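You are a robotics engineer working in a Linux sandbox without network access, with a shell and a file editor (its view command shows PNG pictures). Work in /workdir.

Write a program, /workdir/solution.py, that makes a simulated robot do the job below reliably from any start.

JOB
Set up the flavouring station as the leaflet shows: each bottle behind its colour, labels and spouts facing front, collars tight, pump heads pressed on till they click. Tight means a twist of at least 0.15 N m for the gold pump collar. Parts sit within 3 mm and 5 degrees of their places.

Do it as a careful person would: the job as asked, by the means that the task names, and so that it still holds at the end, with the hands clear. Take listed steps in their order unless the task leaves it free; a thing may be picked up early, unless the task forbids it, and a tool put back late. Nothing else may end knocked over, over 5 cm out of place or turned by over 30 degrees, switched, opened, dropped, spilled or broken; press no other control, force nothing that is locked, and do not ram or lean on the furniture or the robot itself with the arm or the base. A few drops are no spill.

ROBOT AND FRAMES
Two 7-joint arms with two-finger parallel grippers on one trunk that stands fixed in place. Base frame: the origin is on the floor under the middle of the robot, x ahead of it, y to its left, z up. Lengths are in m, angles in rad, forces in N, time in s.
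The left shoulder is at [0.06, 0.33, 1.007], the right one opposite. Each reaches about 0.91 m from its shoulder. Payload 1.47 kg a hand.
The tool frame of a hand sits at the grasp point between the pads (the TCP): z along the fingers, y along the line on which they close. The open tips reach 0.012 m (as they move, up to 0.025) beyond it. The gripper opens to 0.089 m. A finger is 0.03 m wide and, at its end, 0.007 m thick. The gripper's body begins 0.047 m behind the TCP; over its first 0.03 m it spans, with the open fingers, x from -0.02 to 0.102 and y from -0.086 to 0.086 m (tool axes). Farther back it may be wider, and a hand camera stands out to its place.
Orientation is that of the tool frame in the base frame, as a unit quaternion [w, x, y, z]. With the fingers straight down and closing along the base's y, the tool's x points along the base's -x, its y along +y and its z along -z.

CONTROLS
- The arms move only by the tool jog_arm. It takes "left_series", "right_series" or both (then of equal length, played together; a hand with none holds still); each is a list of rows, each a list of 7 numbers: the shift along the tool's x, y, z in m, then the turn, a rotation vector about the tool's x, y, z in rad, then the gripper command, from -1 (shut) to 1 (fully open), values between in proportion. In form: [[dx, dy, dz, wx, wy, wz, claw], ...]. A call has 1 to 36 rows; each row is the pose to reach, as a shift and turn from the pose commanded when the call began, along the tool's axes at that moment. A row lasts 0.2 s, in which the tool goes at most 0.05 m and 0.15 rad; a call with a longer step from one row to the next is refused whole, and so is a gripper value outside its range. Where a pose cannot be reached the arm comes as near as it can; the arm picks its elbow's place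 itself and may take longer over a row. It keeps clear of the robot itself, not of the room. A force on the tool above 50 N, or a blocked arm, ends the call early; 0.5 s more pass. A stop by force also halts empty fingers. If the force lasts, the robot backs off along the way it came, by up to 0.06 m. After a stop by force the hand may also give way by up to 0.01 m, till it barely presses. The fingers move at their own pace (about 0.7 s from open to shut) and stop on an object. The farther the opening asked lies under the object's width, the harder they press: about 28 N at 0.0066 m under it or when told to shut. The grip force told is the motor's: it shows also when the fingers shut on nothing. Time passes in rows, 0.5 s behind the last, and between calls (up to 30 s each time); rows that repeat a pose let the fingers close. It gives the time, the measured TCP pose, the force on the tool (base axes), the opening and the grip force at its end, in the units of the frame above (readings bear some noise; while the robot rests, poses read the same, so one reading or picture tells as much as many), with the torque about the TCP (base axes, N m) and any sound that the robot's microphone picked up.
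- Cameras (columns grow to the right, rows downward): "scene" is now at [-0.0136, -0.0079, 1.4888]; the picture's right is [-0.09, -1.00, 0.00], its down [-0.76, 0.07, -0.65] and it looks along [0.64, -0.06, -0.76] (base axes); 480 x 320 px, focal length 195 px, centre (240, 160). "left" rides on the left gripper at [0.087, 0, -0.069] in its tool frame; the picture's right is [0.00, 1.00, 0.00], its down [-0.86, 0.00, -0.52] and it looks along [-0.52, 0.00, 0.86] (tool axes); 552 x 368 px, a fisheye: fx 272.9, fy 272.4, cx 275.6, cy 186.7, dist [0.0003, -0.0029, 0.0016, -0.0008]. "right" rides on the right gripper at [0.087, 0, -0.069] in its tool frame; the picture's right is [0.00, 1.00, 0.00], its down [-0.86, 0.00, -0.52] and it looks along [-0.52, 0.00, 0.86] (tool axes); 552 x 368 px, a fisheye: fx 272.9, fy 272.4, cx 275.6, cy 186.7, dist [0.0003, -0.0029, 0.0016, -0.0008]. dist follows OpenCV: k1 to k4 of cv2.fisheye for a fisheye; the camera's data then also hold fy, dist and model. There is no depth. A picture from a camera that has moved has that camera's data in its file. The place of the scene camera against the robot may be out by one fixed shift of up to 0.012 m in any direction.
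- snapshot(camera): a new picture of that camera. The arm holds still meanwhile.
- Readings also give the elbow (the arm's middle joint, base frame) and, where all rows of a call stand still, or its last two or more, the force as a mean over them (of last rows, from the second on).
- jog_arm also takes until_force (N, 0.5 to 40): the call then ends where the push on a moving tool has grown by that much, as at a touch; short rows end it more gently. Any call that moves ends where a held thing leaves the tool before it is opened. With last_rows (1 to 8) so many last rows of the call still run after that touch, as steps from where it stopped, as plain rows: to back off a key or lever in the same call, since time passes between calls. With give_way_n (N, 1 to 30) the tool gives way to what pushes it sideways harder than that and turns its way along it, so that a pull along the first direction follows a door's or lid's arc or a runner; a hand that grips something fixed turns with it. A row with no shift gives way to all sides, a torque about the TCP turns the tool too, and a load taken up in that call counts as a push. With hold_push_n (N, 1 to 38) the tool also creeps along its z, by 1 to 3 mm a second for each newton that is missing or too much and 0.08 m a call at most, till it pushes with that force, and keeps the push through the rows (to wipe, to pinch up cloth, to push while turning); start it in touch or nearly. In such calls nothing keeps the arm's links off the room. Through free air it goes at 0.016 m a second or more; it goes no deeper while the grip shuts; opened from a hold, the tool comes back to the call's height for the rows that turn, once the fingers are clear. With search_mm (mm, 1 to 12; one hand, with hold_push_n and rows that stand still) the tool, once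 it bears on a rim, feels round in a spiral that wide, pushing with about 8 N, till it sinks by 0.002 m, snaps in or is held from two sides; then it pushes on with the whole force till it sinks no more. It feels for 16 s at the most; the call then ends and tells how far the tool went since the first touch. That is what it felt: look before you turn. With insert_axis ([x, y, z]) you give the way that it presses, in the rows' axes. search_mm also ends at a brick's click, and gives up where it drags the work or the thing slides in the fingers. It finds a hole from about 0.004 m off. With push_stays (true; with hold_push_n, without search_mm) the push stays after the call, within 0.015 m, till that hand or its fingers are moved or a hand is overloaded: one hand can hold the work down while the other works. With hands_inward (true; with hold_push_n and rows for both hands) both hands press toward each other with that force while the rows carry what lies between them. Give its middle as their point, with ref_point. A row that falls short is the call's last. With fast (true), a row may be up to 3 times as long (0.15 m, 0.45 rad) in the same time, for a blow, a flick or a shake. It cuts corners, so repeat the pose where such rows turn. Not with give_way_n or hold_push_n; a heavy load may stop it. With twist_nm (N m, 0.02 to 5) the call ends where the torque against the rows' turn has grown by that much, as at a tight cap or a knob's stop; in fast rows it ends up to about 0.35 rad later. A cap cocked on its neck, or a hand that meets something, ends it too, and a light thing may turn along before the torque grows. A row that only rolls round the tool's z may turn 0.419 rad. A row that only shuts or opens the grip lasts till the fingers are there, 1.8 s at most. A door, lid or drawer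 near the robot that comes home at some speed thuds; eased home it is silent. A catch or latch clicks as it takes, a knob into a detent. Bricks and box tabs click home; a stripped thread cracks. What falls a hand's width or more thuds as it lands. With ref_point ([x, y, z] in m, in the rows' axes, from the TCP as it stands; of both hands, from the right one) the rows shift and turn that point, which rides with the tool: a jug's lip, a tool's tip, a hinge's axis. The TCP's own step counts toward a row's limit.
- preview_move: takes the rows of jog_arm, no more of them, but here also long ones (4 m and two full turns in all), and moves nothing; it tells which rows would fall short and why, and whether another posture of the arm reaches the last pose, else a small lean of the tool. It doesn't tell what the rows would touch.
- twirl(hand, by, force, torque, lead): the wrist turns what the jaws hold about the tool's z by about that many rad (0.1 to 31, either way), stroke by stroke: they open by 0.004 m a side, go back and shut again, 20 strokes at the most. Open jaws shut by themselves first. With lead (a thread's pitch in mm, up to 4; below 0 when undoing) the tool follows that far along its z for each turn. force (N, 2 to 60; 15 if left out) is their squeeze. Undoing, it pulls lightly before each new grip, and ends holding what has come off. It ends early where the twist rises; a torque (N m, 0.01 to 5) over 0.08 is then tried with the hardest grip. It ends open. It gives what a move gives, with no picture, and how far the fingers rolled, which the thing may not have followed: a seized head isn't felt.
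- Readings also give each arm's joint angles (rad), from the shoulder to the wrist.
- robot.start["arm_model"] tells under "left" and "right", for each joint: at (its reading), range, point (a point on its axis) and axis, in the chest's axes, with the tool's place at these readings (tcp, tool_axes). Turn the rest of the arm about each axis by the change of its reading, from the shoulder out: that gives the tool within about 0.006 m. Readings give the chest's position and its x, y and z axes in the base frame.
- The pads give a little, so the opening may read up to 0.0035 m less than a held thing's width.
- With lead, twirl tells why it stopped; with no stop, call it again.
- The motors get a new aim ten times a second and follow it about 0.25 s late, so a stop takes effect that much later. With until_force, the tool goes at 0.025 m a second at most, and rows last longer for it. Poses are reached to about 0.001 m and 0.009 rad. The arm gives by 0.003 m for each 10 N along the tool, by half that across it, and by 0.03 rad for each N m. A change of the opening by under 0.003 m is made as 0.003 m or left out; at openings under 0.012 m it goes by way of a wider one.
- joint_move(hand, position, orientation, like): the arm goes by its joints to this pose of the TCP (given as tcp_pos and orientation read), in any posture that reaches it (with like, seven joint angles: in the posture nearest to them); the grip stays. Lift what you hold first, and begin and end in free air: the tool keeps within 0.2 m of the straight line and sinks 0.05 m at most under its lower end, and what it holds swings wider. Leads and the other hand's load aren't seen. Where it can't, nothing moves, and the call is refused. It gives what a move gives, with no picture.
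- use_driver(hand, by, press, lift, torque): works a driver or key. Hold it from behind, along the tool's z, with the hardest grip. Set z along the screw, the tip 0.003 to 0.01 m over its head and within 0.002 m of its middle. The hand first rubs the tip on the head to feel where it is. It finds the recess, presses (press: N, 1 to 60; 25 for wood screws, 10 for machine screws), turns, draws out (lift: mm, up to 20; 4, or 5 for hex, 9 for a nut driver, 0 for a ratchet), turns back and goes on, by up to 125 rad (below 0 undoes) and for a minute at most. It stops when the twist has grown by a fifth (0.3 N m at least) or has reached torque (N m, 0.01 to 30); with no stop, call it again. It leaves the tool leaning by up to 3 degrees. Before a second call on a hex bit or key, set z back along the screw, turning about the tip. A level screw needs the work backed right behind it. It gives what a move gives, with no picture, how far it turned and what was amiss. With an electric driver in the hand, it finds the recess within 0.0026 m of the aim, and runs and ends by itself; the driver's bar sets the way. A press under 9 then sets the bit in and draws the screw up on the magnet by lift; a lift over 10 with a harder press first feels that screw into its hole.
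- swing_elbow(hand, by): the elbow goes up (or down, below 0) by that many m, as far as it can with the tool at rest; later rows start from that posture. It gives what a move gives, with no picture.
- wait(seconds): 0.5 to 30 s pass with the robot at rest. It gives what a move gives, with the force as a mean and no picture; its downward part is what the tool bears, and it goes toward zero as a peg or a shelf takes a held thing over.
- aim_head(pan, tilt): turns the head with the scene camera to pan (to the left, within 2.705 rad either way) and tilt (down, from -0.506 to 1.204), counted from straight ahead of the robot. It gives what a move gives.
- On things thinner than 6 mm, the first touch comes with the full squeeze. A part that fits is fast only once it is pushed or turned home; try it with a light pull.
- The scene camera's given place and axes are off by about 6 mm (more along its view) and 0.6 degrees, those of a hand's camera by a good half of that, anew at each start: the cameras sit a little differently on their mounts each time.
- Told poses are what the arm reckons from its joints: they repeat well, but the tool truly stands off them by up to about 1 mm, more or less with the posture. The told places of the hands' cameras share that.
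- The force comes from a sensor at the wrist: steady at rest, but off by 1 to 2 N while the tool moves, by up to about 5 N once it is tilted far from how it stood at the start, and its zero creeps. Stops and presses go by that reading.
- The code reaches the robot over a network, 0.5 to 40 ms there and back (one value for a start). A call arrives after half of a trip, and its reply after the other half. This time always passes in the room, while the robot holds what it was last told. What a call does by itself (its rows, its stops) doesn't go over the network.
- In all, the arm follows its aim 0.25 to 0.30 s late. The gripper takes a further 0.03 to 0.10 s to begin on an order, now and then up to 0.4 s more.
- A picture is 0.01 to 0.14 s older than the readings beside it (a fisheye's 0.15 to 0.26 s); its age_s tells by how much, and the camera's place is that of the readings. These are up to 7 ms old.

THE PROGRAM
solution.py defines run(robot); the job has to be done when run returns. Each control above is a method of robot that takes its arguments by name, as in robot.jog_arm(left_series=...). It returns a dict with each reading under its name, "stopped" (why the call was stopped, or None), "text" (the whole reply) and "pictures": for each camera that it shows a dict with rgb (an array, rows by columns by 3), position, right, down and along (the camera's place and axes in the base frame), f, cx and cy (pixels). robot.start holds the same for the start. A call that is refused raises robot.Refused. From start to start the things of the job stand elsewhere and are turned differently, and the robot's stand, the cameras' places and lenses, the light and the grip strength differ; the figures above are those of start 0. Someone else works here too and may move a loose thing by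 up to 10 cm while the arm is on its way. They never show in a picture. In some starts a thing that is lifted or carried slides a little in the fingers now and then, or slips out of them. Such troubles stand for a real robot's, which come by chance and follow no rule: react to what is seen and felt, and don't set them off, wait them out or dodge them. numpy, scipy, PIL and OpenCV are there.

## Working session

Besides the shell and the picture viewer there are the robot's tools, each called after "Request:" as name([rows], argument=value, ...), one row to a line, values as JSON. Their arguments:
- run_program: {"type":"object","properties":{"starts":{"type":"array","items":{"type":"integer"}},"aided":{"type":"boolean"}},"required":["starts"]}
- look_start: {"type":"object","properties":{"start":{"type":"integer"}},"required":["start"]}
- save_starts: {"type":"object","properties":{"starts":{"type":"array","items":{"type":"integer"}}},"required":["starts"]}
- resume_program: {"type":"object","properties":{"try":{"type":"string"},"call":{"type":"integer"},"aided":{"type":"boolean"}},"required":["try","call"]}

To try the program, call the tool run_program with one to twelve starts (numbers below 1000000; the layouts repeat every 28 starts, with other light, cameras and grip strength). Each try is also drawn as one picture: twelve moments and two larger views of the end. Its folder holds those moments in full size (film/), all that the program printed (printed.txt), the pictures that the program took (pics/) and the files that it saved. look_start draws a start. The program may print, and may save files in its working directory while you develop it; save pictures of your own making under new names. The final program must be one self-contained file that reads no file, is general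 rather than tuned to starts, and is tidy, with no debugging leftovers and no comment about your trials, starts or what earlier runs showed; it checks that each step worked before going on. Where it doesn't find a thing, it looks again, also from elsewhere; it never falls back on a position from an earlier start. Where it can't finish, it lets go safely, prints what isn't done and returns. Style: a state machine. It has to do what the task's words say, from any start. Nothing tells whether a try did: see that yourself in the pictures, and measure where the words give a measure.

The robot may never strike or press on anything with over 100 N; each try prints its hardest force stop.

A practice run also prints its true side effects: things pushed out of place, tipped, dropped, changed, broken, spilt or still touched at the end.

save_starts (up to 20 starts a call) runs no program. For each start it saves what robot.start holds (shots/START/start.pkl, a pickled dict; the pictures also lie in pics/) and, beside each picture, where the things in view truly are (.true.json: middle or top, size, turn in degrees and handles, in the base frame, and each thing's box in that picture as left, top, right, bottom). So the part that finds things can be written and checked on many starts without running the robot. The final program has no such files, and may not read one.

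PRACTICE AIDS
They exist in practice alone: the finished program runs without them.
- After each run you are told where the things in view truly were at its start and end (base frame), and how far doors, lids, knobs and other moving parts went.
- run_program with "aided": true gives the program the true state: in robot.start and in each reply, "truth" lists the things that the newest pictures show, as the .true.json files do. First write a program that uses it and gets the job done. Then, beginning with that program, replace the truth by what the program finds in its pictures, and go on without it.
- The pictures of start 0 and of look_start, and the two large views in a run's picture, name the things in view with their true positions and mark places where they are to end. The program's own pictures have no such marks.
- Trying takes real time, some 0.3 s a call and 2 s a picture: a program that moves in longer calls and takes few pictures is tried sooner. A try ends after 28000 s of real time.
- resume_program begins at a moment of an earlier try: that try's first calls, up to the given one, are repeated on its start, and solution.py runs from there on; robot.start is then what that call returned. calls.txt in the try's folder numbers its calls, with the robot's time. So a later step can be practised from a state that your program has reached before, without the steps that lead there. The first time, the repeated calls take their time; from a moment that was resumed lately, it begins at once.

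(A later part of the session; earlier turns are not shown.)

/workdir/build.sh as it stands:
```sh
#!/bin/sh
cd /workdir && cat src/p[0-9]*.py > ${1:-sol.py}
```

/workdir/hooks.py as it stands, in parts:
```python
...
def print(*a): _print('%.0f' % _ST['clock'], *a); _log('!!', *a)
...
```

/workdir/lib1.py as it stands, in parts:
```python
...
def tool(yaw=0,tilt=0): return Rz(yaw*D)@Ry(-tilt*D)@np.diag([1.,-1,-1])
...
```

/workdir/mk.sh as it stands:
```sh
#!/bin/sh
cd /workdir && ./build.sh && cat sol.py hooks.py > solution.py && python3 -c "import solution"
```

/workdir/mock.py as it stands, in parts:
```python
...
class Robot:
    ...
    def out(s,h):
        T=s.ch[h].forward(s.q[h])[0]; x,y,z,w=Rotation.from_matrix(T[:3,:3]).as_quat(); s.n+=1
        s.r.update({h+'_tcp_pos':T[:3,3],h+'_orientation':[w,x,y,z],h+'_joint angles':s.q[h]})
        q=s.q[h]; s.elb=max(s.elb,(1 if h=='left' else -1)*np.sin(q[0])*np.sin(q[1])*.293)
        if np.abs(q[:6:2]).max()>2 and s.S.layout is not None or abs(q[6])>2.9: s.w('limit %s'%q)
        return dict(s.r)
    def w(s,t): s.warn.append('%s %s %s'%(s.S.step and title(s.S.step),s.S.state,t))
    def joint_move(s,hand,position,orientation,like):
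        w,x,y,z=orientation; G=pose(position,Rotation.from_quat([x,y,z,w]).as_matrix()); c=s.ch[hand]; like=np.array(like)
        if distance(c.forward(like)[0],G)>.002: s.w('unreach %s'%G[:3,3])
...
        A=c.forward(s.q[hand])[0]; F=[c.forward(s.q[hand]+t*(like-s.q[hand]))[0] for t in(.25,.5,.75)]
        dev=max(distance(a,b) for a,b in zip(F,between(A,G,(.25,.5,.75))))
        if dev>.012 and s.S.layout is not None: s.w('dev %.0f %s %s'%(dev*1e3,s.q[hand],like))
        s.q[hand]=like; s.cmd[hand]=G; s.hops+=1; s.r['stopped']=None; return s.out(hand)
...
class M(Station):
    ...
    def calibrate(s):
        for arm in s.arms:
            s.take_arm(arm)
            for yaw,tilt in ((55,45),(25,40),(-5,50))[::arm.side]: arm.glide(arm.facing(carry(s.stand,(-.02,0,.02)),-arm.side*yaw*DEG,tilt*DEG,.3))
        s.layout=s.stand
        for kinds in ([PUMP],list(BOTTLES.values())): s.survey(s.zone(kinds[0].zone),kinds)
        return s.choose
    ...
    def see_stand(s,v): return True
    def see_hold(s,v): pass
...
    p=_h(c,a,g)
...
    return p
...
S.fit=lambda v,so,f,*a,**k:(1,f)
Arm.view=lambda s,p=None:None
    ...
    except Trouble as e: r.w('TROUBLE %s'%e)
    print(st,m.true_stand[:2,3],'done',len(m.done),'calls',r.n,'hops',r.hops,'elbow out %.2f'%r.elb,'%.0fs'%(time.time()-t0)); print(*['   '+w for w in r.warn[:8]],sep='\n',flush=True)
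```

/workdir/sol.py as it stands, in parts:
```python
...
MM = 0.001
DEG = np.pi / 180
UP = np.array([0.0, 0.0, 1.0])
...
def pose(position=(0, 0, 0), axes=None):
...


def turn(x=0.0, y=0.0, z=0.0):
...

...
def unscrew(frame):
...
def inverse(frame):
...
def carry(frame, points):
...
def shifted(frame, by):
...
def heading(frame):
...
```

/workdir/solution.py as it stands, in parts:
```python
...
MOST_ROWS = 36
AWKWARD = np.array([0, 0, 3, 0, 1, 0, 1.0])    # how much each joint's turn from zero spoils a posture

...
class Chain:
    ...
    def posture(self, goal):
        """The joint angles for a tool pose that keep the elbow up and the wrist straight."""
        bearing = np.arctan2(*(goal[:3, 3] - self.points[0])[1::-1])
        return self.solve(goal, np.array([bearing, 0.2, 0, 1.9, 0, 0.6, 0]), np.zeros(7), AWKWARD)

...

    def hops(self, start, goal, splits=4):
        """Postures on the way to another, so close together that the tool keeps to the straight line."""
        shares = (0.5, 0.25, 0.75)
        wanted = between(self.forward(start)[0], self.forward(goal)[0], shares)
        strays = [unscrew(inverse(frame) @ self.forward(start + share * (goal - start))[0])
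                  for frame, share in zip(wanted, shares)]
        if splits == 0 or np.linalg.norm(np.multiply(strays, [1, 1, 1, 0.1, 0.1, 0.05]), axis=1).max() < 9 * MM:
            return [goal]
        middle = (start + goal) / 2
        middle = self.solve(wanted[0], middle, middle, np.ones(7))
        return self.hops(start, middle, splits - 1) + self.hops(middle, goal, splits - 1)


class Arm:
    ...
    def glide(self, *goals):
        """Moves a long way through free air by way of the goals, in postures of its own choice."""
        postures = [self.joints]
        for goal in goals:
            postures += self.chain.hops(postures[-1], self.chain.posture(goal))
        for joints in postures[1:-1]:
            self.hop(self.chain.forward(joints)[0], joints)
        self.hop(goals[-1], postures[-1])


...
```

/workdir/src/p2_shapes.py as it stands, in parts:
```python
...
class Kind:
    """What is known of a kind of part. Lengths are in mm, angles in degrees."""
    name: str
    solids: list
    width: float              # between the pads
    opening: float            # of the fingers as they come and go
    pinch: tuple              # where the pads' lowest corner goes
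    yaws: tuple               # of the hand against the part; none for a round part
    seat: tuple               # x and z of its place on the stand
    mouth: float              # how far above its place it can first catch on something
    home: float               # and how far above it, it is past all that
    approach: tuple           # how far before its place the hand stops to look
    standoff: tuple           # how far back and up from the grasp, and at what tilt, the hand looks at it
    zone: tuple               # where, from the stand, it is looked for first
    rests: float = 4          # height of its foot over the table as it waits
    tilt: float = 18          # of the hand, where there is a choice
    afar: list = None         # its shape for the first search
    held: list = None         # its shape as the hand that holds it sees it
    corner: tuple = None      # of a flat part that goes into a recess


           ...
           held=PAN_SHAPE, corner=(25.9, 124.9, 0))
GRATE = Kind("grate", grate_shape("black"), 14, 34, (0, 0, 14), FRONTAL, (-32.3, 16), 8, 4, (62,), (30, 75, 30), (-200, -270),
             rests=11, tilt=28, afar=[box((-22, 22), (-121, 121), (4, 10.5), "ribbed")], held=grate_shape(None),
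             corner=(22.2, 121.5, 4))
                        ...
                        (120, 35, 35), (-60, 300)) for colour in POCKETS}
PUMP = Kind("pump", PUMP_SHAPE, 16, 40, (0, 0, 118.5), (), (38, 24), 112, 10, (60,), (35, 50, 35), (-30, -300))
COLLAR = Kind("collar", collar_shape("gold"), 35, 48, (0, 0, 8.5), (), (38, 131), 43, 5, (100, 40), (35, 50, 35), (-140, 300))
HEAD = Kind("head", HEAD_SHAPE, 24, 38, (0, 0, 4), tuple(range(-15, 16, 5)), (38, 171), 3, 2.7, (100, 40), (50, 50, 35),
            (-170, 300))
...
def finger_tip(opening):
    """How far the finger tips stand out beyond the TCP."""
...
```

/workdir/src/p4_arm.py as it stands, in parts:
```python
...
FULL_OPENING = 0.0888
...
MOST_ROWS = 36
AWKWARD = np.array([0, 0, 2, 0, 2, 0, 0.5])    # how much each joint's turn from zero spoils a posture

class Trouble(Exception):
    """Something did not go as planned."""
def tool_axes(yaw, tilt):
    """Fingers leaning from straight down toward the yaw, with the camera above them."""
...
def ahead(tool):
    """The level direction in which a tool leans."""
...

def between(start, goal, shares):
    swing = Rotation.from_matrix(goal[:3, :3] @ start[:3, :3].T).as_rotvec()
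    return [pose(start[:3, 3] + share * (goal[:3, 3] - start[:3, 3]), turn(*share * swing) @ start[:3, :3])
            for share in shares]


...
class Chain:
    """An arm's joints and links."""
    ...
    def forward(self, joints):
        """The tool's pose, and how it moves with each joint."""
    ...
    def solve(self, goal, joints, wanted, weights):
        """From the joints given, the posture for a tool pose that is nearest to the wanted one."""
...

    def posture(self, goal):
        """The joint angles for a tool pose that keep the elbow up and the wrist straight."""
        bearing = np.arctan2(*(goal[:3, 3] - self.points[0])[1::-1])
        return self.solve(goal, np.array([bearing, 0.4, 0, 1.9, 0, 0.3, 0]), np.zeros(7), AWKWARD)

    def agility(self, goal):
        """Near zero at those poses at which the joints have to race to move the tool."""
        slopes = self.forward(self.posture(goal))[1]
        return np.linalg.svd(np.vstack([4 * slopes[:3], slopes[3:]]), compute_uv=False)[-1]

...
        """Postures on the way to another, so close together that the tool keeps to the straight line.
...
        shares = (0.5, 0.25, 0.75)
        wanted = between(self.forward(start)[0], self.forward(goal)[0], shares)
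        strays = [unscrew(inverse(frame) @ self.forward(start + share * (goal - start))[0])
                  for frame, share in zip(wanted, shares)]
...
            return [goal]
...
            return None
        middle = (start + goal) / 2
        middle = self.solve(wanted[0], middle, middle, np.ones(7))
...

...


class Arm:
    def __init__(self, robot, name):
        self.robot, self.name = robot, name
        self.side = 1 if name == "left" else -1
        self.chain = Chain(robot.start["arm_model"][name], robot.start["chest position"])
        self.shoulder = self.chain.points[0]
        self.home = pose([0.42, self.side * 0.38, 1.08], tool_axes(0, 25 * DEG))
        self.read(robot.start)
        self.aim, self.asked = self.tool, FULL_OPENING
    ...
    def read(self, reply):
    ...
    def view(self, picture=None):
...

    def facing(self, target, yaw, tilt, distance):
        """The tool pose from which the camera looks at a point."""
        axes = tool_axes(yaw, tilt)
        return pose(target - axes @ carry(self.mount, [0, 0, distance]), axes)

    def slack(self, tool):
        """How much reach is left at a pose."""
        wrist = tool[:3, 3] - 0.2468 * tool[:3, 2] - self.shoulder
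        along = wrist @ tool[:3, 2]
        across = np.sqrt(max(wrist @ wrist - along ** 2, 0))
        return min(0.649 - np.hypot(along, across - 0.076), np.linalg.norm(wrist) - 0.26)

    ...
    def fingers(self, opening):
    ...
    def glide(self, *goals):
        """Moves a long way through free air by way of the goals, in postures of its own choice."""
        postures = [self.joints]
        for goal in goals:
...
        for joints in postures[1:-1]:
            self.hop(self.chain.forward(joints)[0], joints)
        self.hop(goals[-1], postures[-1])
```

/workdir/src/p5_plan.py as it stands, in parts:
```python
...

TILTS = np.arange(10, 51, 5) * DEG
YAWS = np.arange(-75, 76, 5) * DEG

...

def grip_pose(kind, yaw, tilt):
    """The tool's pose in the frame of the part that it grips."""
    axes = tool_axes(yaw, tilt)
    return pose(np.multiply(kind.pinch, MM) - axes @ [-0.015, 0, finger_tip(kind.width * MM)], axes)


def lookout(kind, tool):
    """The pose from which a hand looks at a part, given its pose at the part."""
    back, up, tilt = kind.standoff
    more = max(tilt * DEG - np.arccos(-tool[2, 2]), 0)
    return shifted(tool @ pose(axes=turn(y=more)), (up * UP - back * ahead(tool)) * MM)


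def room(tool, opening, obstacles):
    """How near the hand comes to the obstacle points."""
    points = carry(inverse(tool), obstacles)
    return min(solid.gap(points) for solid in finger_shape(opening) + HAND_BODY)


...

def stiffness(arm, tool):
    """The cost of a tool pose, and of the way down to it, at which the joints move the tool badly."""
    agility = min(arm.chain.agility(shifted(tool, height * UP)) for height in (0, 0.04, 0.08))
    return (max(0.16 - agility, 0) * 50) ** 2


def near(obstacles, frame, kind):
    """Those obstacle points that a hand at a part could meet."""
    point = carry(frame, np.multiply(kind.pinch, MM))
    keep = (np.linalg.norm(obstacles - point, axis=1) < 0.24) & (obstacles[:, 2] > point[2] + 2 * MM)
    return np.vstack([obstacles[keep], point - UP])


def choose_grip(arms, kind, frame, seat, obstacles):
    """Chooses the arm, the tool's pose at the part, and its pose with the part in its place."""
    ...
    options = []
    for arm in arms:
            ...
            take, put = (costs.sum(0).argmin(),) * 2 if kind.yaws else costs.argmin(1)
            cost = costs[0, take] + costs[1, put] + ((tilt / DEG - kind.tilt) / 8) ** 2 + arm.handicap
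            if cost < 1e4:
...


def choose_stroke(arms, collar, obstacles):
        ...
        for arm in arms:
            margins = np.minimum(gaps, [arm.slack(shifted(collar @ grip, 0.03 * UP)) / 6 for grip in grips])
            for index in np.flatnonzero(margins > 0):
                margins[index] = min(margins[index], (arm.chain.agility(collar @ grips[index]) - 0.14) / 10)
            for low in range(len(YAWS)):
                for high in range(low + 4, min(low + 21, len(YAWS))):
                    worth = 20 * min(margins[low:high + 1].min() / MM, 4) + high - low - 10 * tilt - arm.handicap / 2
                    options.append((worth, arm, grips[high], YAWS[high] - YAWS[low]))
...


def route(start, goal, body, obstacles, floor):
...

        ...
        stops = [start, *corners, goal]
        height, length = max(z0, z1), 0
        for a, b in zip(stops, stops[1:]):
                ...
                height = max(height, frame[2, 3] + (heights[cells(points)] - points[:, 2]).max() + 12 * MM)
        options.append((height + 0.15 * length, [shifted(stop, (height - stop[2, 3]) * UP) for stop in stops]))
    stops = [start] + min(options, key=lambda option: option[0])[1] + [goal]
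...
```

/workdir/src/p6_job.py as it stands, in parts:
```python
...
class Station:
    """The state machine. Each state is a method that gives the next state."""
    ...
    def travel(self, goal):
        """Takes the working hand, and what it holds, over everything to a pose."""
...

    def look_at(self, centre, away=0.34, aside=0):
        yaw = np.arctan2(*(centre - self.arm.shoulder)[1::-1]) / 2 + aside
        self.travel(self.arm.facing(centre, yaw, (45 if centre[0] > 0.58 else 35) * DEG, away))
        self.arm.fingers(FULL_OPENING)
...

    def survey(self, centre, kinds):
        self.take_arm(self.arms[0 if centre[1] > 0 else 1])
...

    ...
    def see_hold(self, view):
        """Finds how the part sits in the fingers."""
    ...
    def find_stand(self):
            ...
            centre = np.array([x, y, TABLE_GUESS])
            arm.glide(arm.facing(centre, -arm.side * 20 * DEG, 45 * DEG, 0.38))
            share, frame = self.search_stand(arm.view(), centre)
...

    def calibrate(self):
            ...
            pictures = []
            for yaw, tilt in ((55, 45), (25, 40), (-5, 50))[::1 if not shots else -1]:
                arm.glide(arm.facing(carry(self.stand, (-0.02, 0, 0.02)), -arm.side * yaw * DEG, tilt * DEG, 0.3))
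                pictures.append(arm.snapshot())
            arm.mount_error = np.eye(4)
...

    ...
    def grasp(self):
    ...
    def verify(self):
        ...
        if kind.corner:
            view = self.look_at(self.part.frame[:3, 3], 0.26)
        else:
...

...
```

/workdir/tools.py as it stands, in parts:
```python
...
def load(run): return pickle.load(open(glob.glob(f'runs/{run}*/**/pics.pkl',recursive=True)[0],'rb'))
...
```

```bash
cd /workdir && python3 - <<'E'
s=open('src/p4_arm.py').read()
s=s.replace("AWKWARD = np.array([0, 0, 3, 0, 1, 0, 1.0])","AWKWARD = np.array([0, 0, 2, 0, 2, 0, 0.5])")
i=s.index('    def hops('); j=s.index('class Arm')
s=s[:i]+'''    def hops(self, start, goal, splits=5):
        """Postures on the way to another, so close together that the tool keeps to the straight line.
        None if there are no such."""
        shares = (0.5, 0.25, 0.75)
        wanted = between(self.forward(start)[0], self.forward(goal)[0], shares)
        strays = [unscrew(inverse(frame) @ self.forward(start + share * (goal - start))[0])
                  for frame, share in zip(wanted, shares)]
        if np.linalg.norm(np.multiply(strays, [1, 1, 1, 0.1, 0.1, 0.05]), axis=1).max() < 9 * MM:
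            return [goal]
        if splits == 0:
            return None
        middle = (start + goal) / 2
        middle = self.solve(wanted[0], middle, middle, np.ones(7))
        first = self.hops(start, middle, splits - 1)
        second = first and self.hops(middle, goal, splits - 1)
        return second and first + second

    def way(self, start, goal):
        """Postures that take the tool straight to a pose: to its best posture there, or else to the nearest."""
        postures = self.hops(start, self.posture(goal)) or self.hops(start, self.solve(goal, start, start, np.ones(7)))
        if not postures:
            raise Trouble("the arm finds no straight way")
        return postures


'''+s[j:]
s=s.replace("postures += self.chain.hops(postures[-1], self.chain.posture(goal))","postures += self.chain.way(postures[-1], goal)")
s=s.replace("np.array([bearing, 0.2, 0, 1.9, 0, 0.6, 0])","np.array([bearing, 0.4, 0, 1.9, 0, 0.3, 0])")
open('src/p4_arm.py','w').write(s)
s=open('mock.py').read()
s=s.replace("        if s.S.arms[hand=='right'].slack(G)<.008: s.w('slack %s'%G[:3,3])\n","        if like[3]<.45 or like[3]>2.85: s.w('J4 %s %s'%(G[:3,3],like))\n")
s=s.replace("if np.abs(q[::2]).max()>2.7:","if np.abs(q[:6:2]).max()>2 and s.S.layout is not None or abs(q[6])>2.9:")
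s=s.replace("S.fit=","_h=Chain.way\ndef way(c,a,g):\n    p=_h(c,a,g)\n    if np.abs(p[-1]-c.posture(g)).max()>.01: r.w('fallback %s'%p[-1])\n    return p\nChain.way=way\nS.fit=")
open('mock.py','w').write(s)
E
./build.sh; (python3 mock.py 0 3 1 > v/a.txt 2>&1 & python3 mock.py 7 12 5 > v/b.txt 2>&1; wait); cat v/a.txt v/b.txt
```

```text
0 [ 0.64 -0.1 ] done 18 calls 785 hops 334 elbow out 0.22 50s
   drip pan calibrate fallback [ 1.57  0.44 -0.74  1.91 -0.87  0.58  1.71]
   drip pan calibrate fallback [-0.93 -0.69  1.58  2.51  0.4   0.02  0.57]
   drip pan verify fallback [ 0.2   0.06  0.14  2.34 -1.86  0.11  1.95]
   grate choose J4 [ 0.42 -0.3   0.98] [ 0.03 -0.82  0.09  2.94  0.03  0.37  0.07]
   grate choose J4 [ 0.39 -0.36  0.98] [-0.09 -1.01 -0.03  2.99  0.02  0.55 -0.08]
   grate locate J4 [ 0.46 -0.4   0.88] [ 0.11 -0.31 -0.3   2.87  0.16  0.06 -0.36]
   grate verify fallback [ 0.21  0.05  0.13  2.34 -1.82  0.1   1.92]
   head on the orange bottle choose J4 [0.42 0.21 0.98] [ 0.23 -0.74  0.13  2.87 -0.08  0.41  0.27]
3 [0.74 0.06] done 18 calls 842 hops 329 elbow out 0.22 35s
   head on the blue bottle bring fallback [ 0.69  0.12 -0.8   2.1  -2.1  -0.37  1.93]
   head on the blue bottle bring fallback [ 1.03  1.04 -1.15  0.9  -2.2  -0.82  3.09]
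   head on the blue bottle bring limit [ 0.69  0.12 -0.8   2.1  -2.1  -0.37  1.93]
   head on the blue bottle bring limit [ 0.96  0.27 -0.92  1.93 -2.22 -0.37  2.26]
   head on the blue bottle bring limit [ 1.1   0.48 -0.99  1.72 -2.25 -0.46  2.52]
   head on the blue bottle bring limit [ 1.13  0.73 -1.05  1.42 -2.24 -0.59  2.78]
   head on the blue bottle bring limit [ 1.1   0.87 -1.09  1.21 -2.23 -0.69  2.92]
   head on the blue bottle bring limit [ 1.03  1.04 -1.15  0.9  -2.2  -0.82  3.09]
1 [0.64 0.06] done 18 calls 817 hops 366 elbow out 0.13 38s
   drip pan find_stand limit [-0.97 -0.36  0.83  1.88  0.27  1.51  2.95]
   drip pan calibrate J4 [0.49 0.35 0.97] [ 0.   -0.48 -0.06  2.88  0.02 -0.04 -0.06]
   grate choose J4 [ 0.39 -0.22  0.98] [ 0.26 -0.91  0.12  2.95 -0.06  0.5   0.26]
   grate locate J4 [ 0.44 -0.27  0.88] [-0.02 -0.37  0.21  2.93 -0.1   0.06  0.26]
   head on the orange bottle choose J4 [0.42 0.35 0.98] [-0.05 -0.84 -0.03  2.92  0.01  0.45 -0.05]
   head on the orange bottle locate J4 [0.42 0.42 0.98] [-0.14 -0.73 -0.18  2.86  0.1   0.42 -0.36]
   head on the orange bottle locate J4 [0.43 0.5  0.84] [ 0.82 -0.37 -1.35  2.87  0.21 -0.18 -0.81]
   head on the green bottle locate J4 [0.43 0.43 0.95] [-0.21 -0.6  -0.07  2.85  0.49  0.34 -0.77]
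7 [0.74 0.01] done 18 calls 913 hops 371 elbow out 0.19 38s
   collar on the blue bottle locate fallback [ 0.    0.97  0.41  0.46  0.21  1.46 -1.11]
   head on the red bottle locate fallback [ 1.97 -0.58 -1.85  2.71  0.45 -0.58 -0.93]
   head on the red bottle close_in fallback [ 2.23 -0.68 -2.04  2.52  0.5  -0.6  -1.  ]
   head on the red bottle close_in limit [ 2.23 -0.68 -2.04  2.52  0.5  -0.6  -1.  ]
   head on the red bottle grasp limit [ 2.24 -0.7  -2.05  2.52  0.5  -0.61 -1.01]
   head on the red bottle grasp limit [ 2.28 -0.8  -2.11  2.5   0.45 -0.68 -1.03]
   head on the red bottle grasp limit [ 2.28 -0.8  -2.11  2.5   0.45 -0.68 -1.03]
   head on the red bottle grasp limit [ 2.24 -0.7  -2.06  2.52  0.5  -0.61 -1.01]
12 [0.74 0.1 ] done 18 calls 805 hops 337 elbow out 0.17 32s
   collar on the blue bottle locate J4 [0.78 0.01 1.08] [ 0.44  0.98 -0.02  0.43 -0.02  1.21  0.09]
5 [0.69 0.1 ] done 18 calls 759 hops 314 elbow out 0.14 32s
   head on the green bottle locate fallback [ 1.51 -0.28 -1.76  2.71  0.36 -0.23 -0.72]
   head on the green bottle close_in fallback [ 2.23 -0.28 -2.52  2.38 -0.26  0.2  -0.09]
   head on the green bottle close_in limit [ 2.   -0.21 -2.29  2.57  0.02 -0.02 -0.36]
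   head on the green bottle close_in limit [ 2.23 -0.28 -2.52  2.38 -0.26  0.2  -0.09]
   head on the green bottle grasp limit [ 2.24 -0.29 -2.54  2.38 -0.28  0.19 -0.08]
   head on the green bottle grasp limit [ 2.34 -0.36 -2.65  2.38 -0.36  0.12 -0.01]
   head on the green bottle grasp limit [ 2.34 -0.36 -2.65  2.38 -0.36  0.12 -0.01]
   head on the green bottle grasp limit [ 2.24 -0.3  -2.54  2.38 -0.28  0.19 -0.07]
```

```bash
cd /workdir && python3 - <<'E'
s=open('src/p4_arm.py').read()
i=s.index('    def way('); j=s.index('class Arm')
s=s[:i]+'''    def way(self, start, goal):
        """Postures that take the tool straight to a pose. If need be, it leans straight away from the shoulder meanwhile."""
        ends = [self.forward(start)[0], goal]
        square = [pose(end[:3, 3], tool_axes(self.bearing(end), tilt_of(end))) for end in ends]
        for stops in ([], square):
            postures = [start] + [self.posture(stop) for stop in stops + [goal]]
            legs = [self.hops(a, b) for a, b in zip(postures, postures[1:])]
            if all(legs):
                return sum(legs, [])
        raise Trouble("the arm finds no straight way")


'''+s[j:]
s=s.replace("splits=5","splits=4")
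s=s.replace('''    def posture(self, goal):''','''    def bearing(self, tool):
        return np.arctan2(*(tool[:3, 3] - self.points[0])[1::-1])

    def posture(self, goal):''')
s=s.replace('''        bearing = np.arctan2(*(goal[:3, 3] - self.points[0])[1::-1])
        return self.solve(goal, np.array([bearing,''','''        return self.solve(goal, np.array([self.bearing(goal),''')
s=s.replace('''def between(''','''def tilt_of(tool):
    return np.arccos(-tool[2, 2])


def between(''',1)
open('src/p4_arm.py','w').write(s)
s=open('src/p5_plan.py').read()
s=s.replace("np.arccos(-tool[2, 2])","tilt_of(tool)")
open('src/p5_plan.py','w').write(s)
s=open('src/p2_shapes.py').read()
s=s.replace("(30, 75, 30)","(50, 75, 20)").replace("(35, 50, 35), (-30","(45, 50, 25), (-30").replace("(35, 50, 35), (-140","(45, 50, 20), (-140").replace("(50, 50, 35)","(60, 50, 20)")
open('src/p2_shapes.py','w').write(s)
s=open('src/p6_job.py').read()
s=s.replace("(45 if centre[0] > 0.58 else 35) * DEG","np.interp(centre[0], (0.45, 0.65), (20, 42)) * DEG")
s=s.replace("self.look_at(self.part.frame[:3, 3], 0.26)","self.look_at(self.part.frame[:3, 3] - (0.07, 0, 0), 0.26)")
open('src/p6_job.py','w').write(s)
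s=open('mock.py').read()
s=s.replace("    if np.abs(p[-1]-c.posture(g)).max()>.01: r.w('fallback %s'%p[-1])","    if not c.hops(a,c.posture(g)) or len(p)>7: r.w('fallback %d %s %s'%(len(p),a,p[-1]))").replace("like[3]>2.85","like[3]>2.92")
open('mock.py','w').write(s)
E
./build.sh; (python3 mock.py 0 3 1 > v/a.txt 2>&1 & python3 mock.py 7 12 5 > v/b.txt 2>&1; wait); cat v/a.txt v/b.txt
```

```text
0 [ 0.64 -0.1 ] done 0 calls 16 hops 14 elbow out 0.13 0s
   drip pan calibrate TROUBLE the arm finds no straight way
3 [0.74 0.06] done 18 calls 826 hops 313 elbow out 0.21 31s
   head on the blue bottle bring fallback 4 [-0.04  0.43  0.12  2.52 -0.19 -0.58 -0.02] [ 0.94 -0.11 -0.71  2.49  0.47 -0.06 -0.55]
1 [0.64 0.06] done 18 calls 774 hops 323 elbow out 0.13 40s
   drip pan find_stand limit [-0.97 -0.36  0.83  1.88  0.27  1.51  2.95]
   drip pan calibrate fallback 10 [-0.11 -0.74 -0.05  2.5   0.04  0.96 -0.17] [ 2.02  0.72 -1.31  2.1  -0.16  0.31  1.21]
7 [0.74 0.01] done 18 calls 902 hops 360 elbow out 0.19 35s
   drip pan calibrate fallback 8 [-0.11 -0.74 -0.05  2.5   0.04  0.96 -0.17] [ 1.62  0.69 -1.12  1.98 -0.18  0.19  1.07]
   blue bottle locate fallback 8 [ 0.3  -0.02 -0.04  2.37  1.36  0.09 -1.45] [-1.27  0.24  1.3   2.52 -0.45 -0.19  0.03]
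   collar on the blue bottle locate J4 [ 0.76 -0.14  1.08] [ 0.02  0.98  0.3   0.43  0.31  1.49 -1.14]
   head on the red bottle locate fallback 4 [ 0.53 -0.41 -0.47  2.7   0.2   0.04 -0.47] [-0.31  0.23  0.17  2.74 -0.5  -0.61  0.07]
   head on the red bottle bring fallback 5 [-0.25  0.42  0.21  2.54 -0.34 -0.58 -0.03] [ 1.09 -0.21 -0.95  2.53  0.31 -0.04 -0.54]
   head on the blue bottle bring fallback 4 [ 0.15  0.42  0.06  2.53 -0.09 -0.59 -0.01] [ 0.67 -0.09 -0.38  2.51  0.29 -0.08 -0.31]
12 [0.74 0.1 ] done 18 calls 787 hops 319 elbow out 0.17 32s
   collar on the blue bottle locate J4 [0.78 0.01 1.08] [ 0.44  0.98 -0.02  0.43 -0.02  1.21  0.09]
   head on the blue bottle locate fallback 4 [ 0.22 -0.33 -0.2   2.55  0.22  0.32 -0.42] [-0.83  0.18  0.68  2.65 -0.55 -0.24  0.14]
5 [0.69 0.1 ] done 18 calls 730 hops 285 elbow out 0.14 35s
```

```bash
cd /workdir && python3 - <<'E'
s=open('src/p6_job.py').read()
i=s.index('    def look_at('); j=s.index('    def survey(')
s=s[:i]+'''    def look_at(self, centre, away=0.34):
        self.travel(self.arm.facing(centre, away))
        self.arm.fingers(FULL_OPENING)
        return self.arm.view()

'''+s[j:]
s=s.replace("arm.facing(centre, -arm.side * 20 * DEG, 45 * DEG, 0.38)","arm.facing(centre, 0.38)")
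s=s.replace('''            for yaw, tilt in ((55, 45), (25, 40), (-5, 50))[::1 if not shots else -1]:
                arm.glide(arm.facing(carry(self.stand, (-0.02, 0, 0.02)), -arm.side * yaw * DEG, tilt * DEG, 0.3))
''','''            for aside in (-32, 0, 32):
                arm.glide(arm.facing(carry(self.stand, (-0.02, 0, 0.02)), 0.3, aside * DEG))
''')
s=s.replace("- (0.07, 0, 0), 0.26)","- (0.09, 0, 0), 0.24)")
open('src/p6_job.py','w').write(s)
s=open('src/p4_arm.py').read()
i=s.index('    def facing('); j=s.index('    def slack(')
s=s[:i]+'''    def facing(self, target, away, aside=0.0):
        """The tool pose from which the camera looks at a point; the farther the point, the more the tool leans."""
        tilt = np.interp(np.linalg.norm((target - self.shoulder)[:2]), (0.42, 0.6, 0.8), (20, 33, 46)) * DEG
        axes = tool_axes(self.chain.bearing(pose(target)) + aside, tilt)
        return pose(target - axes @ carry(self.mount, [0, 0, away]), axes)

'''+s[j:]
open('src/p4_arm.py','w').write(s)
s=open('mock.py').read()
s=s.replace("for yaw,tilt in ((55,45),(25,40),(-5,50))[::arm.side]: arm.glide(arm.facing(carry(s.stand,(-.02,0,.02)),-arm.side*yaw*DEG,tilt*DEG,.3))","for a in (-32,0,32): arm.glide(arm.facing(carry(s.stand,(-.02,0,.02)),.3,a*DEG))")
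s=s.replace("if not c.hops(a,c.posture(g)) or len(p)>7:","if len(p)>9:").replace("like[3]<.45","like[3]<.42").replace("or abs(q[6])>2.9","or abs(q[6])>2.97")
open('mock.py','w').write(s)
E
./mk.sh; (python3 mock.py 0 2 4 6 8 10 12 14 16 18 20 22 24 26 > v/a.txt 2>&1 & python3 mock.py 1 3 5 7 9 11 13 15 17 19 21 23 25 27 > v/b.txt 2>&1; wait); cat v/a.txt v/b.txt
```

```text
0 [ 0.64 -0.1 ] done 18 calls 751 hops 300 elbow out 0.17 37s
   head on the green bottle locate J4 [0.43 0.23 0.99] [ 0.26 -0.74  0.    2.97  0.    0.13  0.  ]
   head on the green bottle locate J4 [0.43 0.23 0.91] [ 0.26 -0.43  0.    3.07  0.   -0.28  0.  ]
   head on the green bottle locate J4 [0.43 0.23 0.84] [ 0.26  0.06  0.    3.05  0.   -0.75  0.  ]
   head on the green bottle locate J4 [0.43 0.23 0.84] [ 1.3   0.12 -0.71  3.    0.56 -0.7   0.05]
   head on the green bottle locate J4 [0.44 0.23 0.84] [ 1.85  0.27 -1.14  2.96  0.71 -0.57  0.2 ]
   head on the green bottle locate J4 [0.43 0.23 0.84] [ 2.14  0.53 -1.38  2.95  0.59 -0.34  0.55]
   head on the green bottle locate limit [ 2.14  0.53 -1.38  2.95  0.59 -0.34  0.55]
   head on the green bottle locate limit [ 2.14  0.53 -1.39  2.95  0.59 -0.33  0.55]
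2 [ 0.64 -0.1 ] done 18 calls 759 hops 309 elbow out 0.16 34s
   head on the green bottle locate J4 [0.43 0.25 0.99] [ 0.21 -0.8   0.    2.94  0.    0.3  -0.  ]
   head on the green bottle locate J4 [0.43 0.25 0.91] [ 0.21 -0.54 -0.    3.06 -0.   -0.07 -0.  ]
   head on the green bottle locate J4 [0.43 0.25 0.84] [ 0.21 -0.08  0.    3.07 -0.   -0.54  0.  ]
   head on the green bottle locate J4 [0.43 0.25 0.84] [ 0.78 -0.06 -0.32  3.04  0.49 -0.56 -0.15]
   head on the green bottle locate J4 [0.43 0.25 0.84] [ 1.32 -0.02 -0.7   2.97  0.86 -0.58 -0.22]
   head on the green bottle locate J4 [0.43 0.25 0.84] [ 1.74  0.03 -1.07  2.94  0.98 -0.56 -0.22]
   head on the green bottle locate J4 [0.43 0.25 0.84] [ 2.14  0.2  -1.43  2.93  0.98 -0.44 -0.06]
   head on the green bottle locate limit [ 2.14  0.2  -1.43  2.93  0.98 -0.44 -0.06]
4 [0.64 0.06] done 18 calls 746 hops 296 elbow out 0.13 37s

6 [0.74 0.06] done 18 calls 820 hops 307 elbow out 0.21 26s

8 [0.64 0.01] done 18 calls 775 hops 326 elbow out 0.18 35s
   head on the blue bottle locate J4 [0.43 0.19 0.99] [ 0.35 -0.72 -0.    2.96  0.    0.12 -0.  ]
   head on the blue bottle locate J4 [0.43 0.19 0.91] [ 0.35 -0.41 -0.    3.05 -0.   -0.28 -0.  ]
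   head on the blue bottle locate J4 [0.43 0.19 0.84] [ 0.35  0.07  0.    3.03 -0.   -0.74 -0.  ]
   head on the blue bottle locate J4 [0.43 0.19 0.84] [ 0.69  0.1   0.01  2.97  0.64 -0.73 -0.06]
10 [0.74 0.1 ] done 18 calls 777 hops 310 elbow out 0.15 29s
   collar on the blue bottle locate J4 [0.78 0.01 1.08] [ 0.44  1.   -0.02  0.4  -0.02  1.22  0.09]
12 [0.74 0.1 ] done 18 calls 785 hops 317 elbow out 0.14 26s

14 [0.64 0.01] done 18 calls 764 hops 313 elbow out 0.13 40s

16 [ 0.74 -0.04] done 18 calls 864 hops 345 elbow out 0.15 24s

18 [0.64 0.06] done 18 calls 762 hops 313 elbow out 0.15 35s
   head on the blue bottle locate J4 [0.42 0.24 0.99] [ 0.24 -0.79  0.    2.94  0.    0.3  -0.  ]
   head on the blue bottle locate J4 [0.42 0.24 0.91] [ 0.24 -0.54 -0.    3.06 -0.   -0.07 -0.  ]
   head on the blue bottle locate J4 [0.42 0.24 0.84] [ 0.24 -0.08  0.    3.07 -0.   -0.54  0.  ]
   head on the blue bottle locate J4 [0.42 0.24 0.84] [ 1.32 -0.03 -0.7   2.99  0.78 -0.58 -0.21]
   head on the blue bottle locate J4 [0.42 0.24 0.84] [ 1.92  0.07 -1.2   2.93  1.   -0.53 -0.19]
   head on the blue bottle locate J4 [0.42 0.24 0.84] [ 2.23  0.29 -1.5   2.95  0.86 -0.37  0.1 ]
   head on the blue bottle locate limit [ 2.23  0.29 -1.5   2.95  0.86 -0.37  0.1 ]
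   head on the blue bottle locate J4 [0.42 0.24 0.84] [ 2.3   0.45 -1.6   2.98  0.56 -0.25  0.46]
20 [0.69 0.01] done 18 calls 761 hops 317 elbow out 0.15 39s

22 [0.64 0.01] done 18 calls 776 hops 326 elbow out 0.17 39s
   head on the blue bottle locate J4 [0.43 0.2  0.99] [ 0.34 -0.73 -0.    2.97  0.    0.12 -0.  ]
   head on the blue bottle locate J4 [0.43 0.2  0.91] [ 0.34 -0.42 -0.    3.06 -0.   -0.28 -0.  ]
   head on the blue bottle locate J4 [0.43 0.2  0.84] [ 0.34  0.06  0.    3.04 -0.   -0.75 -0.  ]
   head on the blue bottle locate J4 [0.43 0.2  0.84] [ 0.67  0.09 -0.01  2.99  0.6  -0.74 -0.05]
24 [0.74 0.01] done 18 calls 877 hops 341 elbow out 0.18 31s
   collar on the blue bottle locate J4 [ 0.76 -0.14  1.08] [ 0.03  1.02  0.29  0.34  0.3   1.53 -1.13]
26 [0.64 0.1 ] done 18 calls 741 hops 290 elbow out 0.12 42s
   grate locate J4 [ 0.41 -0.2   0.88] [-0.37 -0.61  0.97  2.92 -0.33  0.15  1.24]
   grate close_in J4 [ 0.41 -0.2   0.88] [-0.28 -0.51  0.78  3.04 -0.15 -0.15  0.68]
   grate close_in J4 [ 0.41 -0.2   0.88] [-0.07 -0.41  0.5   3.07 -0.05 -0.24  0.33]
   grate close_in J4 [ 0.41 -0.2   0.88] [ 0.35 -0.35 -0.    3.08 -0.   -0.28 -0.  ]
   grate close_in J4 [ 0.46 -0.22  0.83] [ 0.28  0.08  0.    2.93 -0.   -0.56  0.  ]
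   grate close_in limit [ 2.03  0.55 -1.37  2.82  0.44 -0.17  0.65]
   grate grasp limit [ 2.    0.55 -1.34  2.82  0.44 -0.18  0.66]
   grate grasp limit [ 2.05  0.55 -1.39  2.82  0.45 -0.16  0.65]
1 [0.64 0.06] done 18 calls 758 hops 307 elbow out 0.13 36s

3 [0.74 0.06] done 18 calls 822 hops 309 elbow out 0.21 28s

5 [0.69 0.1 ] done 18 calls 726 hops 281 elbow out 0.14 34s

7 [0.74 0.01] done 18 calls 885 hops 343 elbow out 0.18 32s

9 [0.64 0.06] done 18 calls 748 hops 298 elbow out 0.13 40s

11 [ 0.69 -0.04] done 18 calls 771 hops 322 elbow out 0.15 33s
   head on the green bottle locate J4 [0.47 0.32 0.91] [ 0.46 -0.39 -0.64  2.98 -0.3  -0.25 -0.12]
   head on the green bottle locate J4 [0.47 0.32 0.89] [ 0.37 -0.24 -0.64  2.96 -0.6  -0.39  0.12]
   head on the green bottle locate J4 [0.47 0.32 0.87] [ 0.09 -0.09 -0.38  2.95 -0.67 -0.53  0.21]
   head on the green bottle locate J4 [0.47 0.32 0.84] [-0.31  0.12  0.07  2.95 -0.48 -0.71  0.04]
   head on the red bottle locate J4 [0.47 0.25 0.91] [ 0.22 -0.29 -0.04  2.96 -0.04 -0.31  0.01]
   head on the red bottle locate J4 [0.47 0.25 0.84] [ 0.17  0.12  0.01  2.94 -0.03 -0.7   0.  ]
13 [0.73 0.06] done 18 calls 818 hops 303 elbow out 0.13 24s

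15 [ 0.69 -0.04] done 1 calls 74 hops 56 elbow out 0.10 2s
   grate locate TROUBLE the arm finds no straight way
17 [0.74 0.06] done 18 calls 822 hops 308 elbow out 0.21 24s

19 [ 0.74 -0.04] done 18 calls 851 hops 335 elbow out 0.24 24s

21 [ 0.74 -0.04] done 18 calls 850 hops 332 elbow out 0.15 27s

23 [0.69 0.1 ] done 18 calls 732 hops 288 elbow out 0.14 40s

25 [0.64 0.01] done 17 calls 757 hops 317 elbow out 0.20 43s
   grate close_in fallback 13 [-0.22 -0.34 -0.35  2.82  1.09  0.74 -2.19] [-2.09  0.83  1.39  2.87 -0.39  0.06 -1.15]
   grate close_in J4 [ 0.4  -0.4   0.87] [ 0.32 -0.62 -0.79  2.97  0.93  0.25 -1.85]
   grate close_in J4 [ 0.4  -0.4   0.87] [ 0.44 -0.73 -0.89  3.06  0.72  0.03 -1.57]
   grate close_in J4 [ 0.4  -0.4   0.87] [ 0.49 -0.74 -0.93  3.13  0.49 -0.14 -1.26]
   grate close_in J4 [ 0.4  -0.4   0.87] [ 0.44 -0.54 -0.83  3.2   0.11 -0.41 -0.62]
   grate close_in J4 [ 0.4  -0.4   0.87] [ 0.2  -0.38 -0.53  3.22 -0.02 -0.5  -0.26]
   grate close_in J4 [ 0.4  -0.4   0.87] [-0.21 -0.33  0.    3.22  0.   -0.54  0.  ]
   grate close_in J4 [ 0.43 -0.37  0.82] [-0.1   0.19 -0.    3.06  0.   -0.9   0.  ]
27 [0.69 0.1 ] done 18 calls 737 hops 286 elbow out 0.14 36s
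```

```bash
cd /workdir && python3 - <<'E'
s=open('src/p5_plan.py').read()
i=s.index('def grip_pose'); j=s.index('def room')
s=s[:i]+'''def grip_pose(kind, yaw, tilt):
    """The tool's pose in the frame of the part that it grips, with the part well inside the pads' edges."""
    axes, inset = tool_axes(yaw, tilt), min(10, 3 / np.sin(tilt))
    pinch = np.add(kind.pinch, inset * np.sin(tilt) * UP) * MM
    return pose(pinch - axes @ [(inset - 15) * MM, 0, finger_tip(kind.width * MM)], axes)


def lookout(arm, kind, tool):
    """The pose from which a hand looks at a part, given its pose at the part."""
    back, up, tilt = kind.standoff
    plain = shifted(tool, (up * UP - back * ahead(tool)) * MM)
    best = plain @ pose(axes=turn(y=tilt * DEG - tilt_of(tool)))
    return best if arm.slack(best) > min(arm.slack(plain), 25 * MM) else plain


'''+s[j:]
s=s.replace("TILTS = np.arange(10, 51, 5)","TILTS = np.arange(5, 51, 5)")
i=s.index('def stiffness'); j=s.index('def near')
s=s[:i]+'''def stiffness(arm, tool):
    """The cost of a tool pose, and of the last of the way down to it, at which the joints move the tool badly
    or the elbow is folded far."""
    postures = [arm.chain.posture(shifted(tool, height * UP)) for height in (0, 0.05)]
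    agility, fold = min(map(arm.chain.agility, postures)), max(joints[3] for joints in postures)
    return (max(0.16 - agility, 0) * 40) ** 2 + (max(fold - 2.65, 0) * 25) ** 2


'''+s[j:]
s=s.replace("arm.chain.agility(collar @ grips[index])","arm.chain.agility(arm.chain.posture(collar @ grips[index]))")
s=s.replace("arm.slack(shifted(collar @ grip, 0.03 * UP)) / 6","arm.slack(shifted(collar @ grip, 0.06 * UP)) / 6")
s=s.replace("- 10 * tilt - arm.handicap","- 10 * abs(tilt - 0.3) - arm.handicap")
open('src/p5_plan.py','w').write(s)
s=open('src/p4_arm.py').read()
s=s.replace('''    def agility(self, goal):
        """Near zero at those poses at which the joints have to race to move the tool."""
        slopes = self.forward(self.posture(goal))[1]''','''    def agility(self, joints):
        """Near zero in those postures in which the joints have to race to move the tool."""
        slopes = self.forward(joints)[1]''')
open('src/p4_arm.py','w').write(s)
s=open('src/p2_shapes.py').read()
s=s.replace("rests=11, tilt=28,","rests=11,").replace("    tilt: float = 18          # of the hand, where there is a choice\n","")
open('src/p2_shapes.py','w').write(s)
s=open('src/p5_plan.py').read()
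s=s.replace("(tilt / DEG - kind.tilt) / 8","(tilt - BEST_TILT) / (8 * DEG)").replace("abs(tilt - 0.3)","abs(tilt - BEST_TILT)").replace("YAWS = np","BEST_TILT = 18 * DEG\nYAWS = np")
open('src/p5_plan.py','w').write(s)
s=open('src/p6_job.py').read()
s=s.replace("lookout(kind,","lookout(arm, kind,")
open('src/p6_job.py','w').write(s)
s=open('mock.py').read()
s=s.replace("r.warn[:8]","r.warn[:4]").replace("'%.0fs'%(time.time()-t0))","' '.join(m.tl))").replace("    def see_hold(s,v): pass","    def see_hold(s,v): pass\n    tl=[]\n    def grasp(s):\n        s.tl=s.tl+[s.arm.name[0]+'%.0f'%(tilt_of(s.grip)/DEG)+('/%.0f'%(s.stroke/DEG) if s.part.mounted else '')]\n        return Station.grasp(s)").replace("print(*['   '+w for w in r.warn[:4]],sep='\\n',flush=True)","[print('   '+w,flush=True) for w in r.warn[:4]]")
open('mock.py','w').write(s)
E
./mk.sh; (python3 mock.py 0 2 8 10 18 22 24 26 > v/a.txt 2>&1 & python3 mock.py 3 7 11 15 19 25 23 13 > v/b.txt 2>&1; wait); cat v/a.txt v/b.txt
```

```text
0 [ 0.64 -0.1 ] done 18 calls 754 hops 309 elbow out 0.14 r20 r15 l20 l20 l25 r20 r20 r20 r20 r20 l15 l20/100 l20 r20/100 l25 r20/100 r20 r20/100 l15 l20 r20 r20
   collar on the red bottle locate J4 [ 0.67 -0.12  1.08] [ 0.61  1.03  0.04  0.29  0.04  1.39 -0.16]
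2 [ 0.64 -0.1 ] done 18 calls 759 hops 315 elbow out 0.16 r20 r15 l20 l20 l25 r20 r20 r20 r20 r20 l15 l20/100 l20 r20/100 l25 r20/100 r20 r20/100 l15 l20 r20 r20
8 [0.64 0.01] done 18 calls 753 hops 309 elbow out 0.14 r20 r10 l20 l20 l20 l20 r25 r20 r20 r20 l15 l20/100 l15 l20/100 l15 l20/100 l20 r20/100 l15 l15 l15 r20
   collar on the blue bottle locate J4 [ 0.67 -0.09  1.08] [ 0.59  0.97  0.02  0.37  0.02  1.45 -0.1 ]
10 [0.74 0.1 ] done 18 calls 832 hops 310 elbow out 0.15 r35 l20 l20 l20 l25 l30 l30 l40 r40 r35 l20 l20/90 l20 l20/70 l25 l30/50 l30 r50/100 l20 l25 l30 l35
18 [0.64 0.06] done 18 calls 735 hops 298 elbow out 0.13 r20 r10 l20 l20 l20 l20 l20 r25 r20 r20 l20 l20/100 l15 l20/100 l15 l20/100 l15 r20/100 l15 l15 l15 l20
22 [0.64 0.01] done 18 calls 760 hops 309 elbow out 0.14 r20 r15 l20 l20 l20 l20 r25 r20 r20 r20 l15 l20/100 l15 l20/100 l15 l20/100 l20 r20/100 l15 l15 l15 l25
   collar on the blue bottle locate J4 [ 0.67 -0.09  1.08] [ 0.59  1.1   0.02  0.13  0.02  1.56 -0.1 ]
24 [0.74 0.01] done 18 calls 873 hops 325 elbow out 0.21 r20 r20 l25 l30 l35 l40 r45 r35 r30 r25 l25 l40/100 l30 l40/50 l35 r40/50 l45 r40/100 l25 l30 l35 l45
26 [0.64 0.1 ] done 18 calls 728 hops 278 elbow out 0.13 r20 r15 l20 l20 l20 l20 l20 r30 r20 r20 l20 l20/100 l20 l20/100 l15 l20/100 l15 l20/100 l20 l15 l15 l15
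3 [0.74 0.06] done 18 calls 847 hops 306 elbow out 0.21 r25 r20 l20 l25 l30 l35 l45 r40 r35 r30 l20 l35/100 l25 l30/50 l30 l40/50 l35 r45/100 l25 l25 l30 l40
   None finish J4 [ 0.71 -0.02  1.08] [ 0.54  0.97 -0.05  0.36 -0.05  1.47  0.25]
7 [0.74 0.01] done 18 calls 859 hops 322 elbow out 0.21 r20 r15 l25 l30 l35 l40 r45 r35 r30 r25 l25 l40/100 l30 l40/50 l35 r40/50 l45 r40/100 l25 l30 l40 l45
11 [ 0.69 -0.04] done 18 calls 788 hops 320 elbow out 0.14 r20 r15 l20 l25 l30 r25 r30 r20 r20 r20 l20 l20/100 l25 r20/70 l40 r20/100 r20 r20/100 l20 l25 l40 r20
15 [ 0.69 -0.04] done 18 calls 791 hops 321 elbow out 0.14 r20 r15 l20 l25 l30 r25 r30 r20 r20 r20 l20 l20/100 l25 r20/70 l40 r20/100 r20 r20/100 l20 l25 l40 r20
19 [ 0.74 -0.04] done 18 calls 894 hops 345 elbow out 0.16 r20 r20 l25 l35 l40 r35 r40 r30 r25 r20 l30 l45/100 l35 r45/50 l40 r30/50 r20 r35/100 l30 l35 l45 r25
25 [0.64 0.01] done 18 calls 761 hops 311 elbow out 0.14 r20 r5 l20 l20 l20 l20 r25 r20 r20 r20 l15 l20/100 l15 l20/100 l15 l20/100 l20 r20/100 l15 l15 l15 r20
23 [0.69 0.1 ] done 18 calls 754 hops 303 elbow out 0.12 r20 r15 l20 l20 l20 l20 l25 r40 r30 r25 l20 l20/100 l20 l20/100 l20 l20/100 l20 r30/100 l20 l20 l20 l25
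   collar on the blue bottle locate J4 [ 0.71 -0.05  1.08] [ 0.28  0.93  0.16  0.42  0.15  1.59 -0.93]
13 [0.73 0.06] done 18 calls 841 hops 304 elbow out 0.21 r20 r20 l20 l25 l30 l35 l35 r40 r35 r25 l20 l35/100 l25 l20/50 l30 l40/50 l35 r40/100 l20 l25 l30 l40
```

```bash
cd /workdir && python3 - <<'E'
s=open('src/p5_plan.py').read()
s=s.replace("- 10 * abs(tilt - BEST_TILT)","- 20 * abs(tilt - BEST_TILT)")
s=s.replace("height, length = max(z0, z1), 0","height, length = min(z0, z1), 0")
s=s.replace('''        options.append((height + 0.15 * length, [shifted(stop, (height - stop[2, 3]) * UP) for stop in stops]))''','''        options.append((height + 0.15 * length, [shifted(stop, max(height - stop[2, 3], 0) * UP) for stop in stops]))''')
open('src/p5_plan.py','w').write(s)
E
./mk.sh; (python3 mock.py 0 22 24 > v/a.txt 2>&1 & python3 mock.py 3 15 19 > v/b.txt 2>&1; wait); cat v/a.txt v/b.txt
```

```text
0 [ 0.64 -0.1 ] done 18 calls 718 hops 273 elbow out 0.14 r20 r15 l20 l20 l25 r20 r20 r20 r20 r20 l15 l20/100 l20 r20/100 l25 r20/100 r20 r20/100 l15 l20 r20 r20
22 [0.64 0.01] done 18 calls 719 hops 268 elbow out 0.14 r20 r15 l20 l20 l20 l20 r25 r20 r20 r20 l15 l20/100 l15 l20/100 l15 l20/100 l20 r20/100 l15 l15 l15 l25
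24 [0.74 0.01] done 18 calls 879 hops 291 elbow out 0.15 r20 r20 l25 l30 l35 l40 r45 r35 r30 r25 l25 l30/90 l30 l30/40 l35 r35/45 l45 r30/90 l25 l30 l35 l45
3 [0.74 0.06] done 18 calls 820 hops 274 elbow out 0.21 r25 r20 l20 l25 l30 l35 l45 r40 r35 r30 l20 l30/95 l25 l30/50 l30 l40/50 l35 r35/90 l25 l25 l30 l40
15 [ 0.69 -0.04] done 18 calls 760 hops 290 elbow out 0.14 r20 r15 l20 l25 l30 r25 r30 r20 r20 r20 l20 l20/100 l25 r20/70 l40 r20/100 r20 r20/100 l20 l25 l40 r20
19 [ 0.74 -0.04] done 16 calls 831 hops 277 elbow out 0.15 r20 r20 l25 l35 l40 r35 r40 r30 r25 r20 l30 l35/90 l35 r40/45 l40 r30/50 r20 r25/90 l30 l35 l45
   head on the red bottle bring TROUBLE the arm finds no straight way
```

```bash
cd /workdir && sed -e 's/^def way(c,a,g):/def way(c,a,g):\n    pickle.dump((a,g),open("v\/way.pkl","wb"))/' mock.py > m2.py && python3 m2.py 19 >/dev/null; cat > t12.py <<'E'
from dev import *
a,g=pickle.load(open('v/way.pkl','rb')); st=pickle.load(open('shots/19/start.pkl','rb')); c=Chain(st['arm_model']['left'],st['chest position'])
ends=[c.forward(a)[0],g]; print([e[:3,3] for e in ends],[ (heading(e@pose(axes=np.diag([1,-1,-1.])))/DEG,c.bearing(e)/DEG) for e in ends])
sq=[pose(e[:3,3],tool_axes(c.bearing(e),tilt_of(e))) for e in ends]
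P=[a]+[c.posture(s) for s in sq+[g]]
for p,q in zip(P,P[1:]): print(p,q,[len(c.hops(p,q,k) or []) for k in (4,5,6)])
print([len(c.hops(P[0],P[-1],k) or []) for k in (4,5,6)])
for f in between(sq[1],g,np.linspace(0,1,8)): print(c.posture(f))
E
python3 t12.py
```

```text
[array([0.57, 0.26, 0.82]), array([ 0.57, -0.07,  0.97])] [(np.float64(-14.992255670610373), np.float64(-8.234698725807709)), (np.float64(-16.999999999999996), np.float64(-38.39910595986339))]
[-0.07  0.34  0.12  2.62 -0.23 -0.59  0.01] [ 0.14  0.33  0.    2.63 -0.   -0.6  -0.  ] [1, 1, 1]
[ 0.14  0.33  0.    2.63 -0.   -0.6  -0.  ] [ 0.67  0.24  0.    2.11 -0.   -0.    0.  ] [3, 3, 3]
[ 0.67  0.24  0.    2.11 -0.   -0.    0.  ] [-1.37 -0.55  2.03  2.04  0.45  0.15  0.19] [0, 0, 0]
[0, 0, 0]
[ 0.67  0.24  0.    2.11 -0.   -0.    0.  ]
[ 0.84  0.25 -0.18  2.11 -0.09  0.    0.15]
[-1.22 -0.99  1.65  1.96  1.63  0.66 -0.85]
[-1.21 -0.97  1.68  1.96  1.56  0.6  -0.76]
[-1.22 -0.88  1.75  1.96  1.44  0.49 -0.65]
[-1.44 -0.48  2.13  2.05  0.6   0.11 -0.08]
[-1.41 -0.51  2.08  2.05  0.5   0.12  0.08]
[-1.37 -0.55  2.03  2.04  0.45  0.15  0.19]
```

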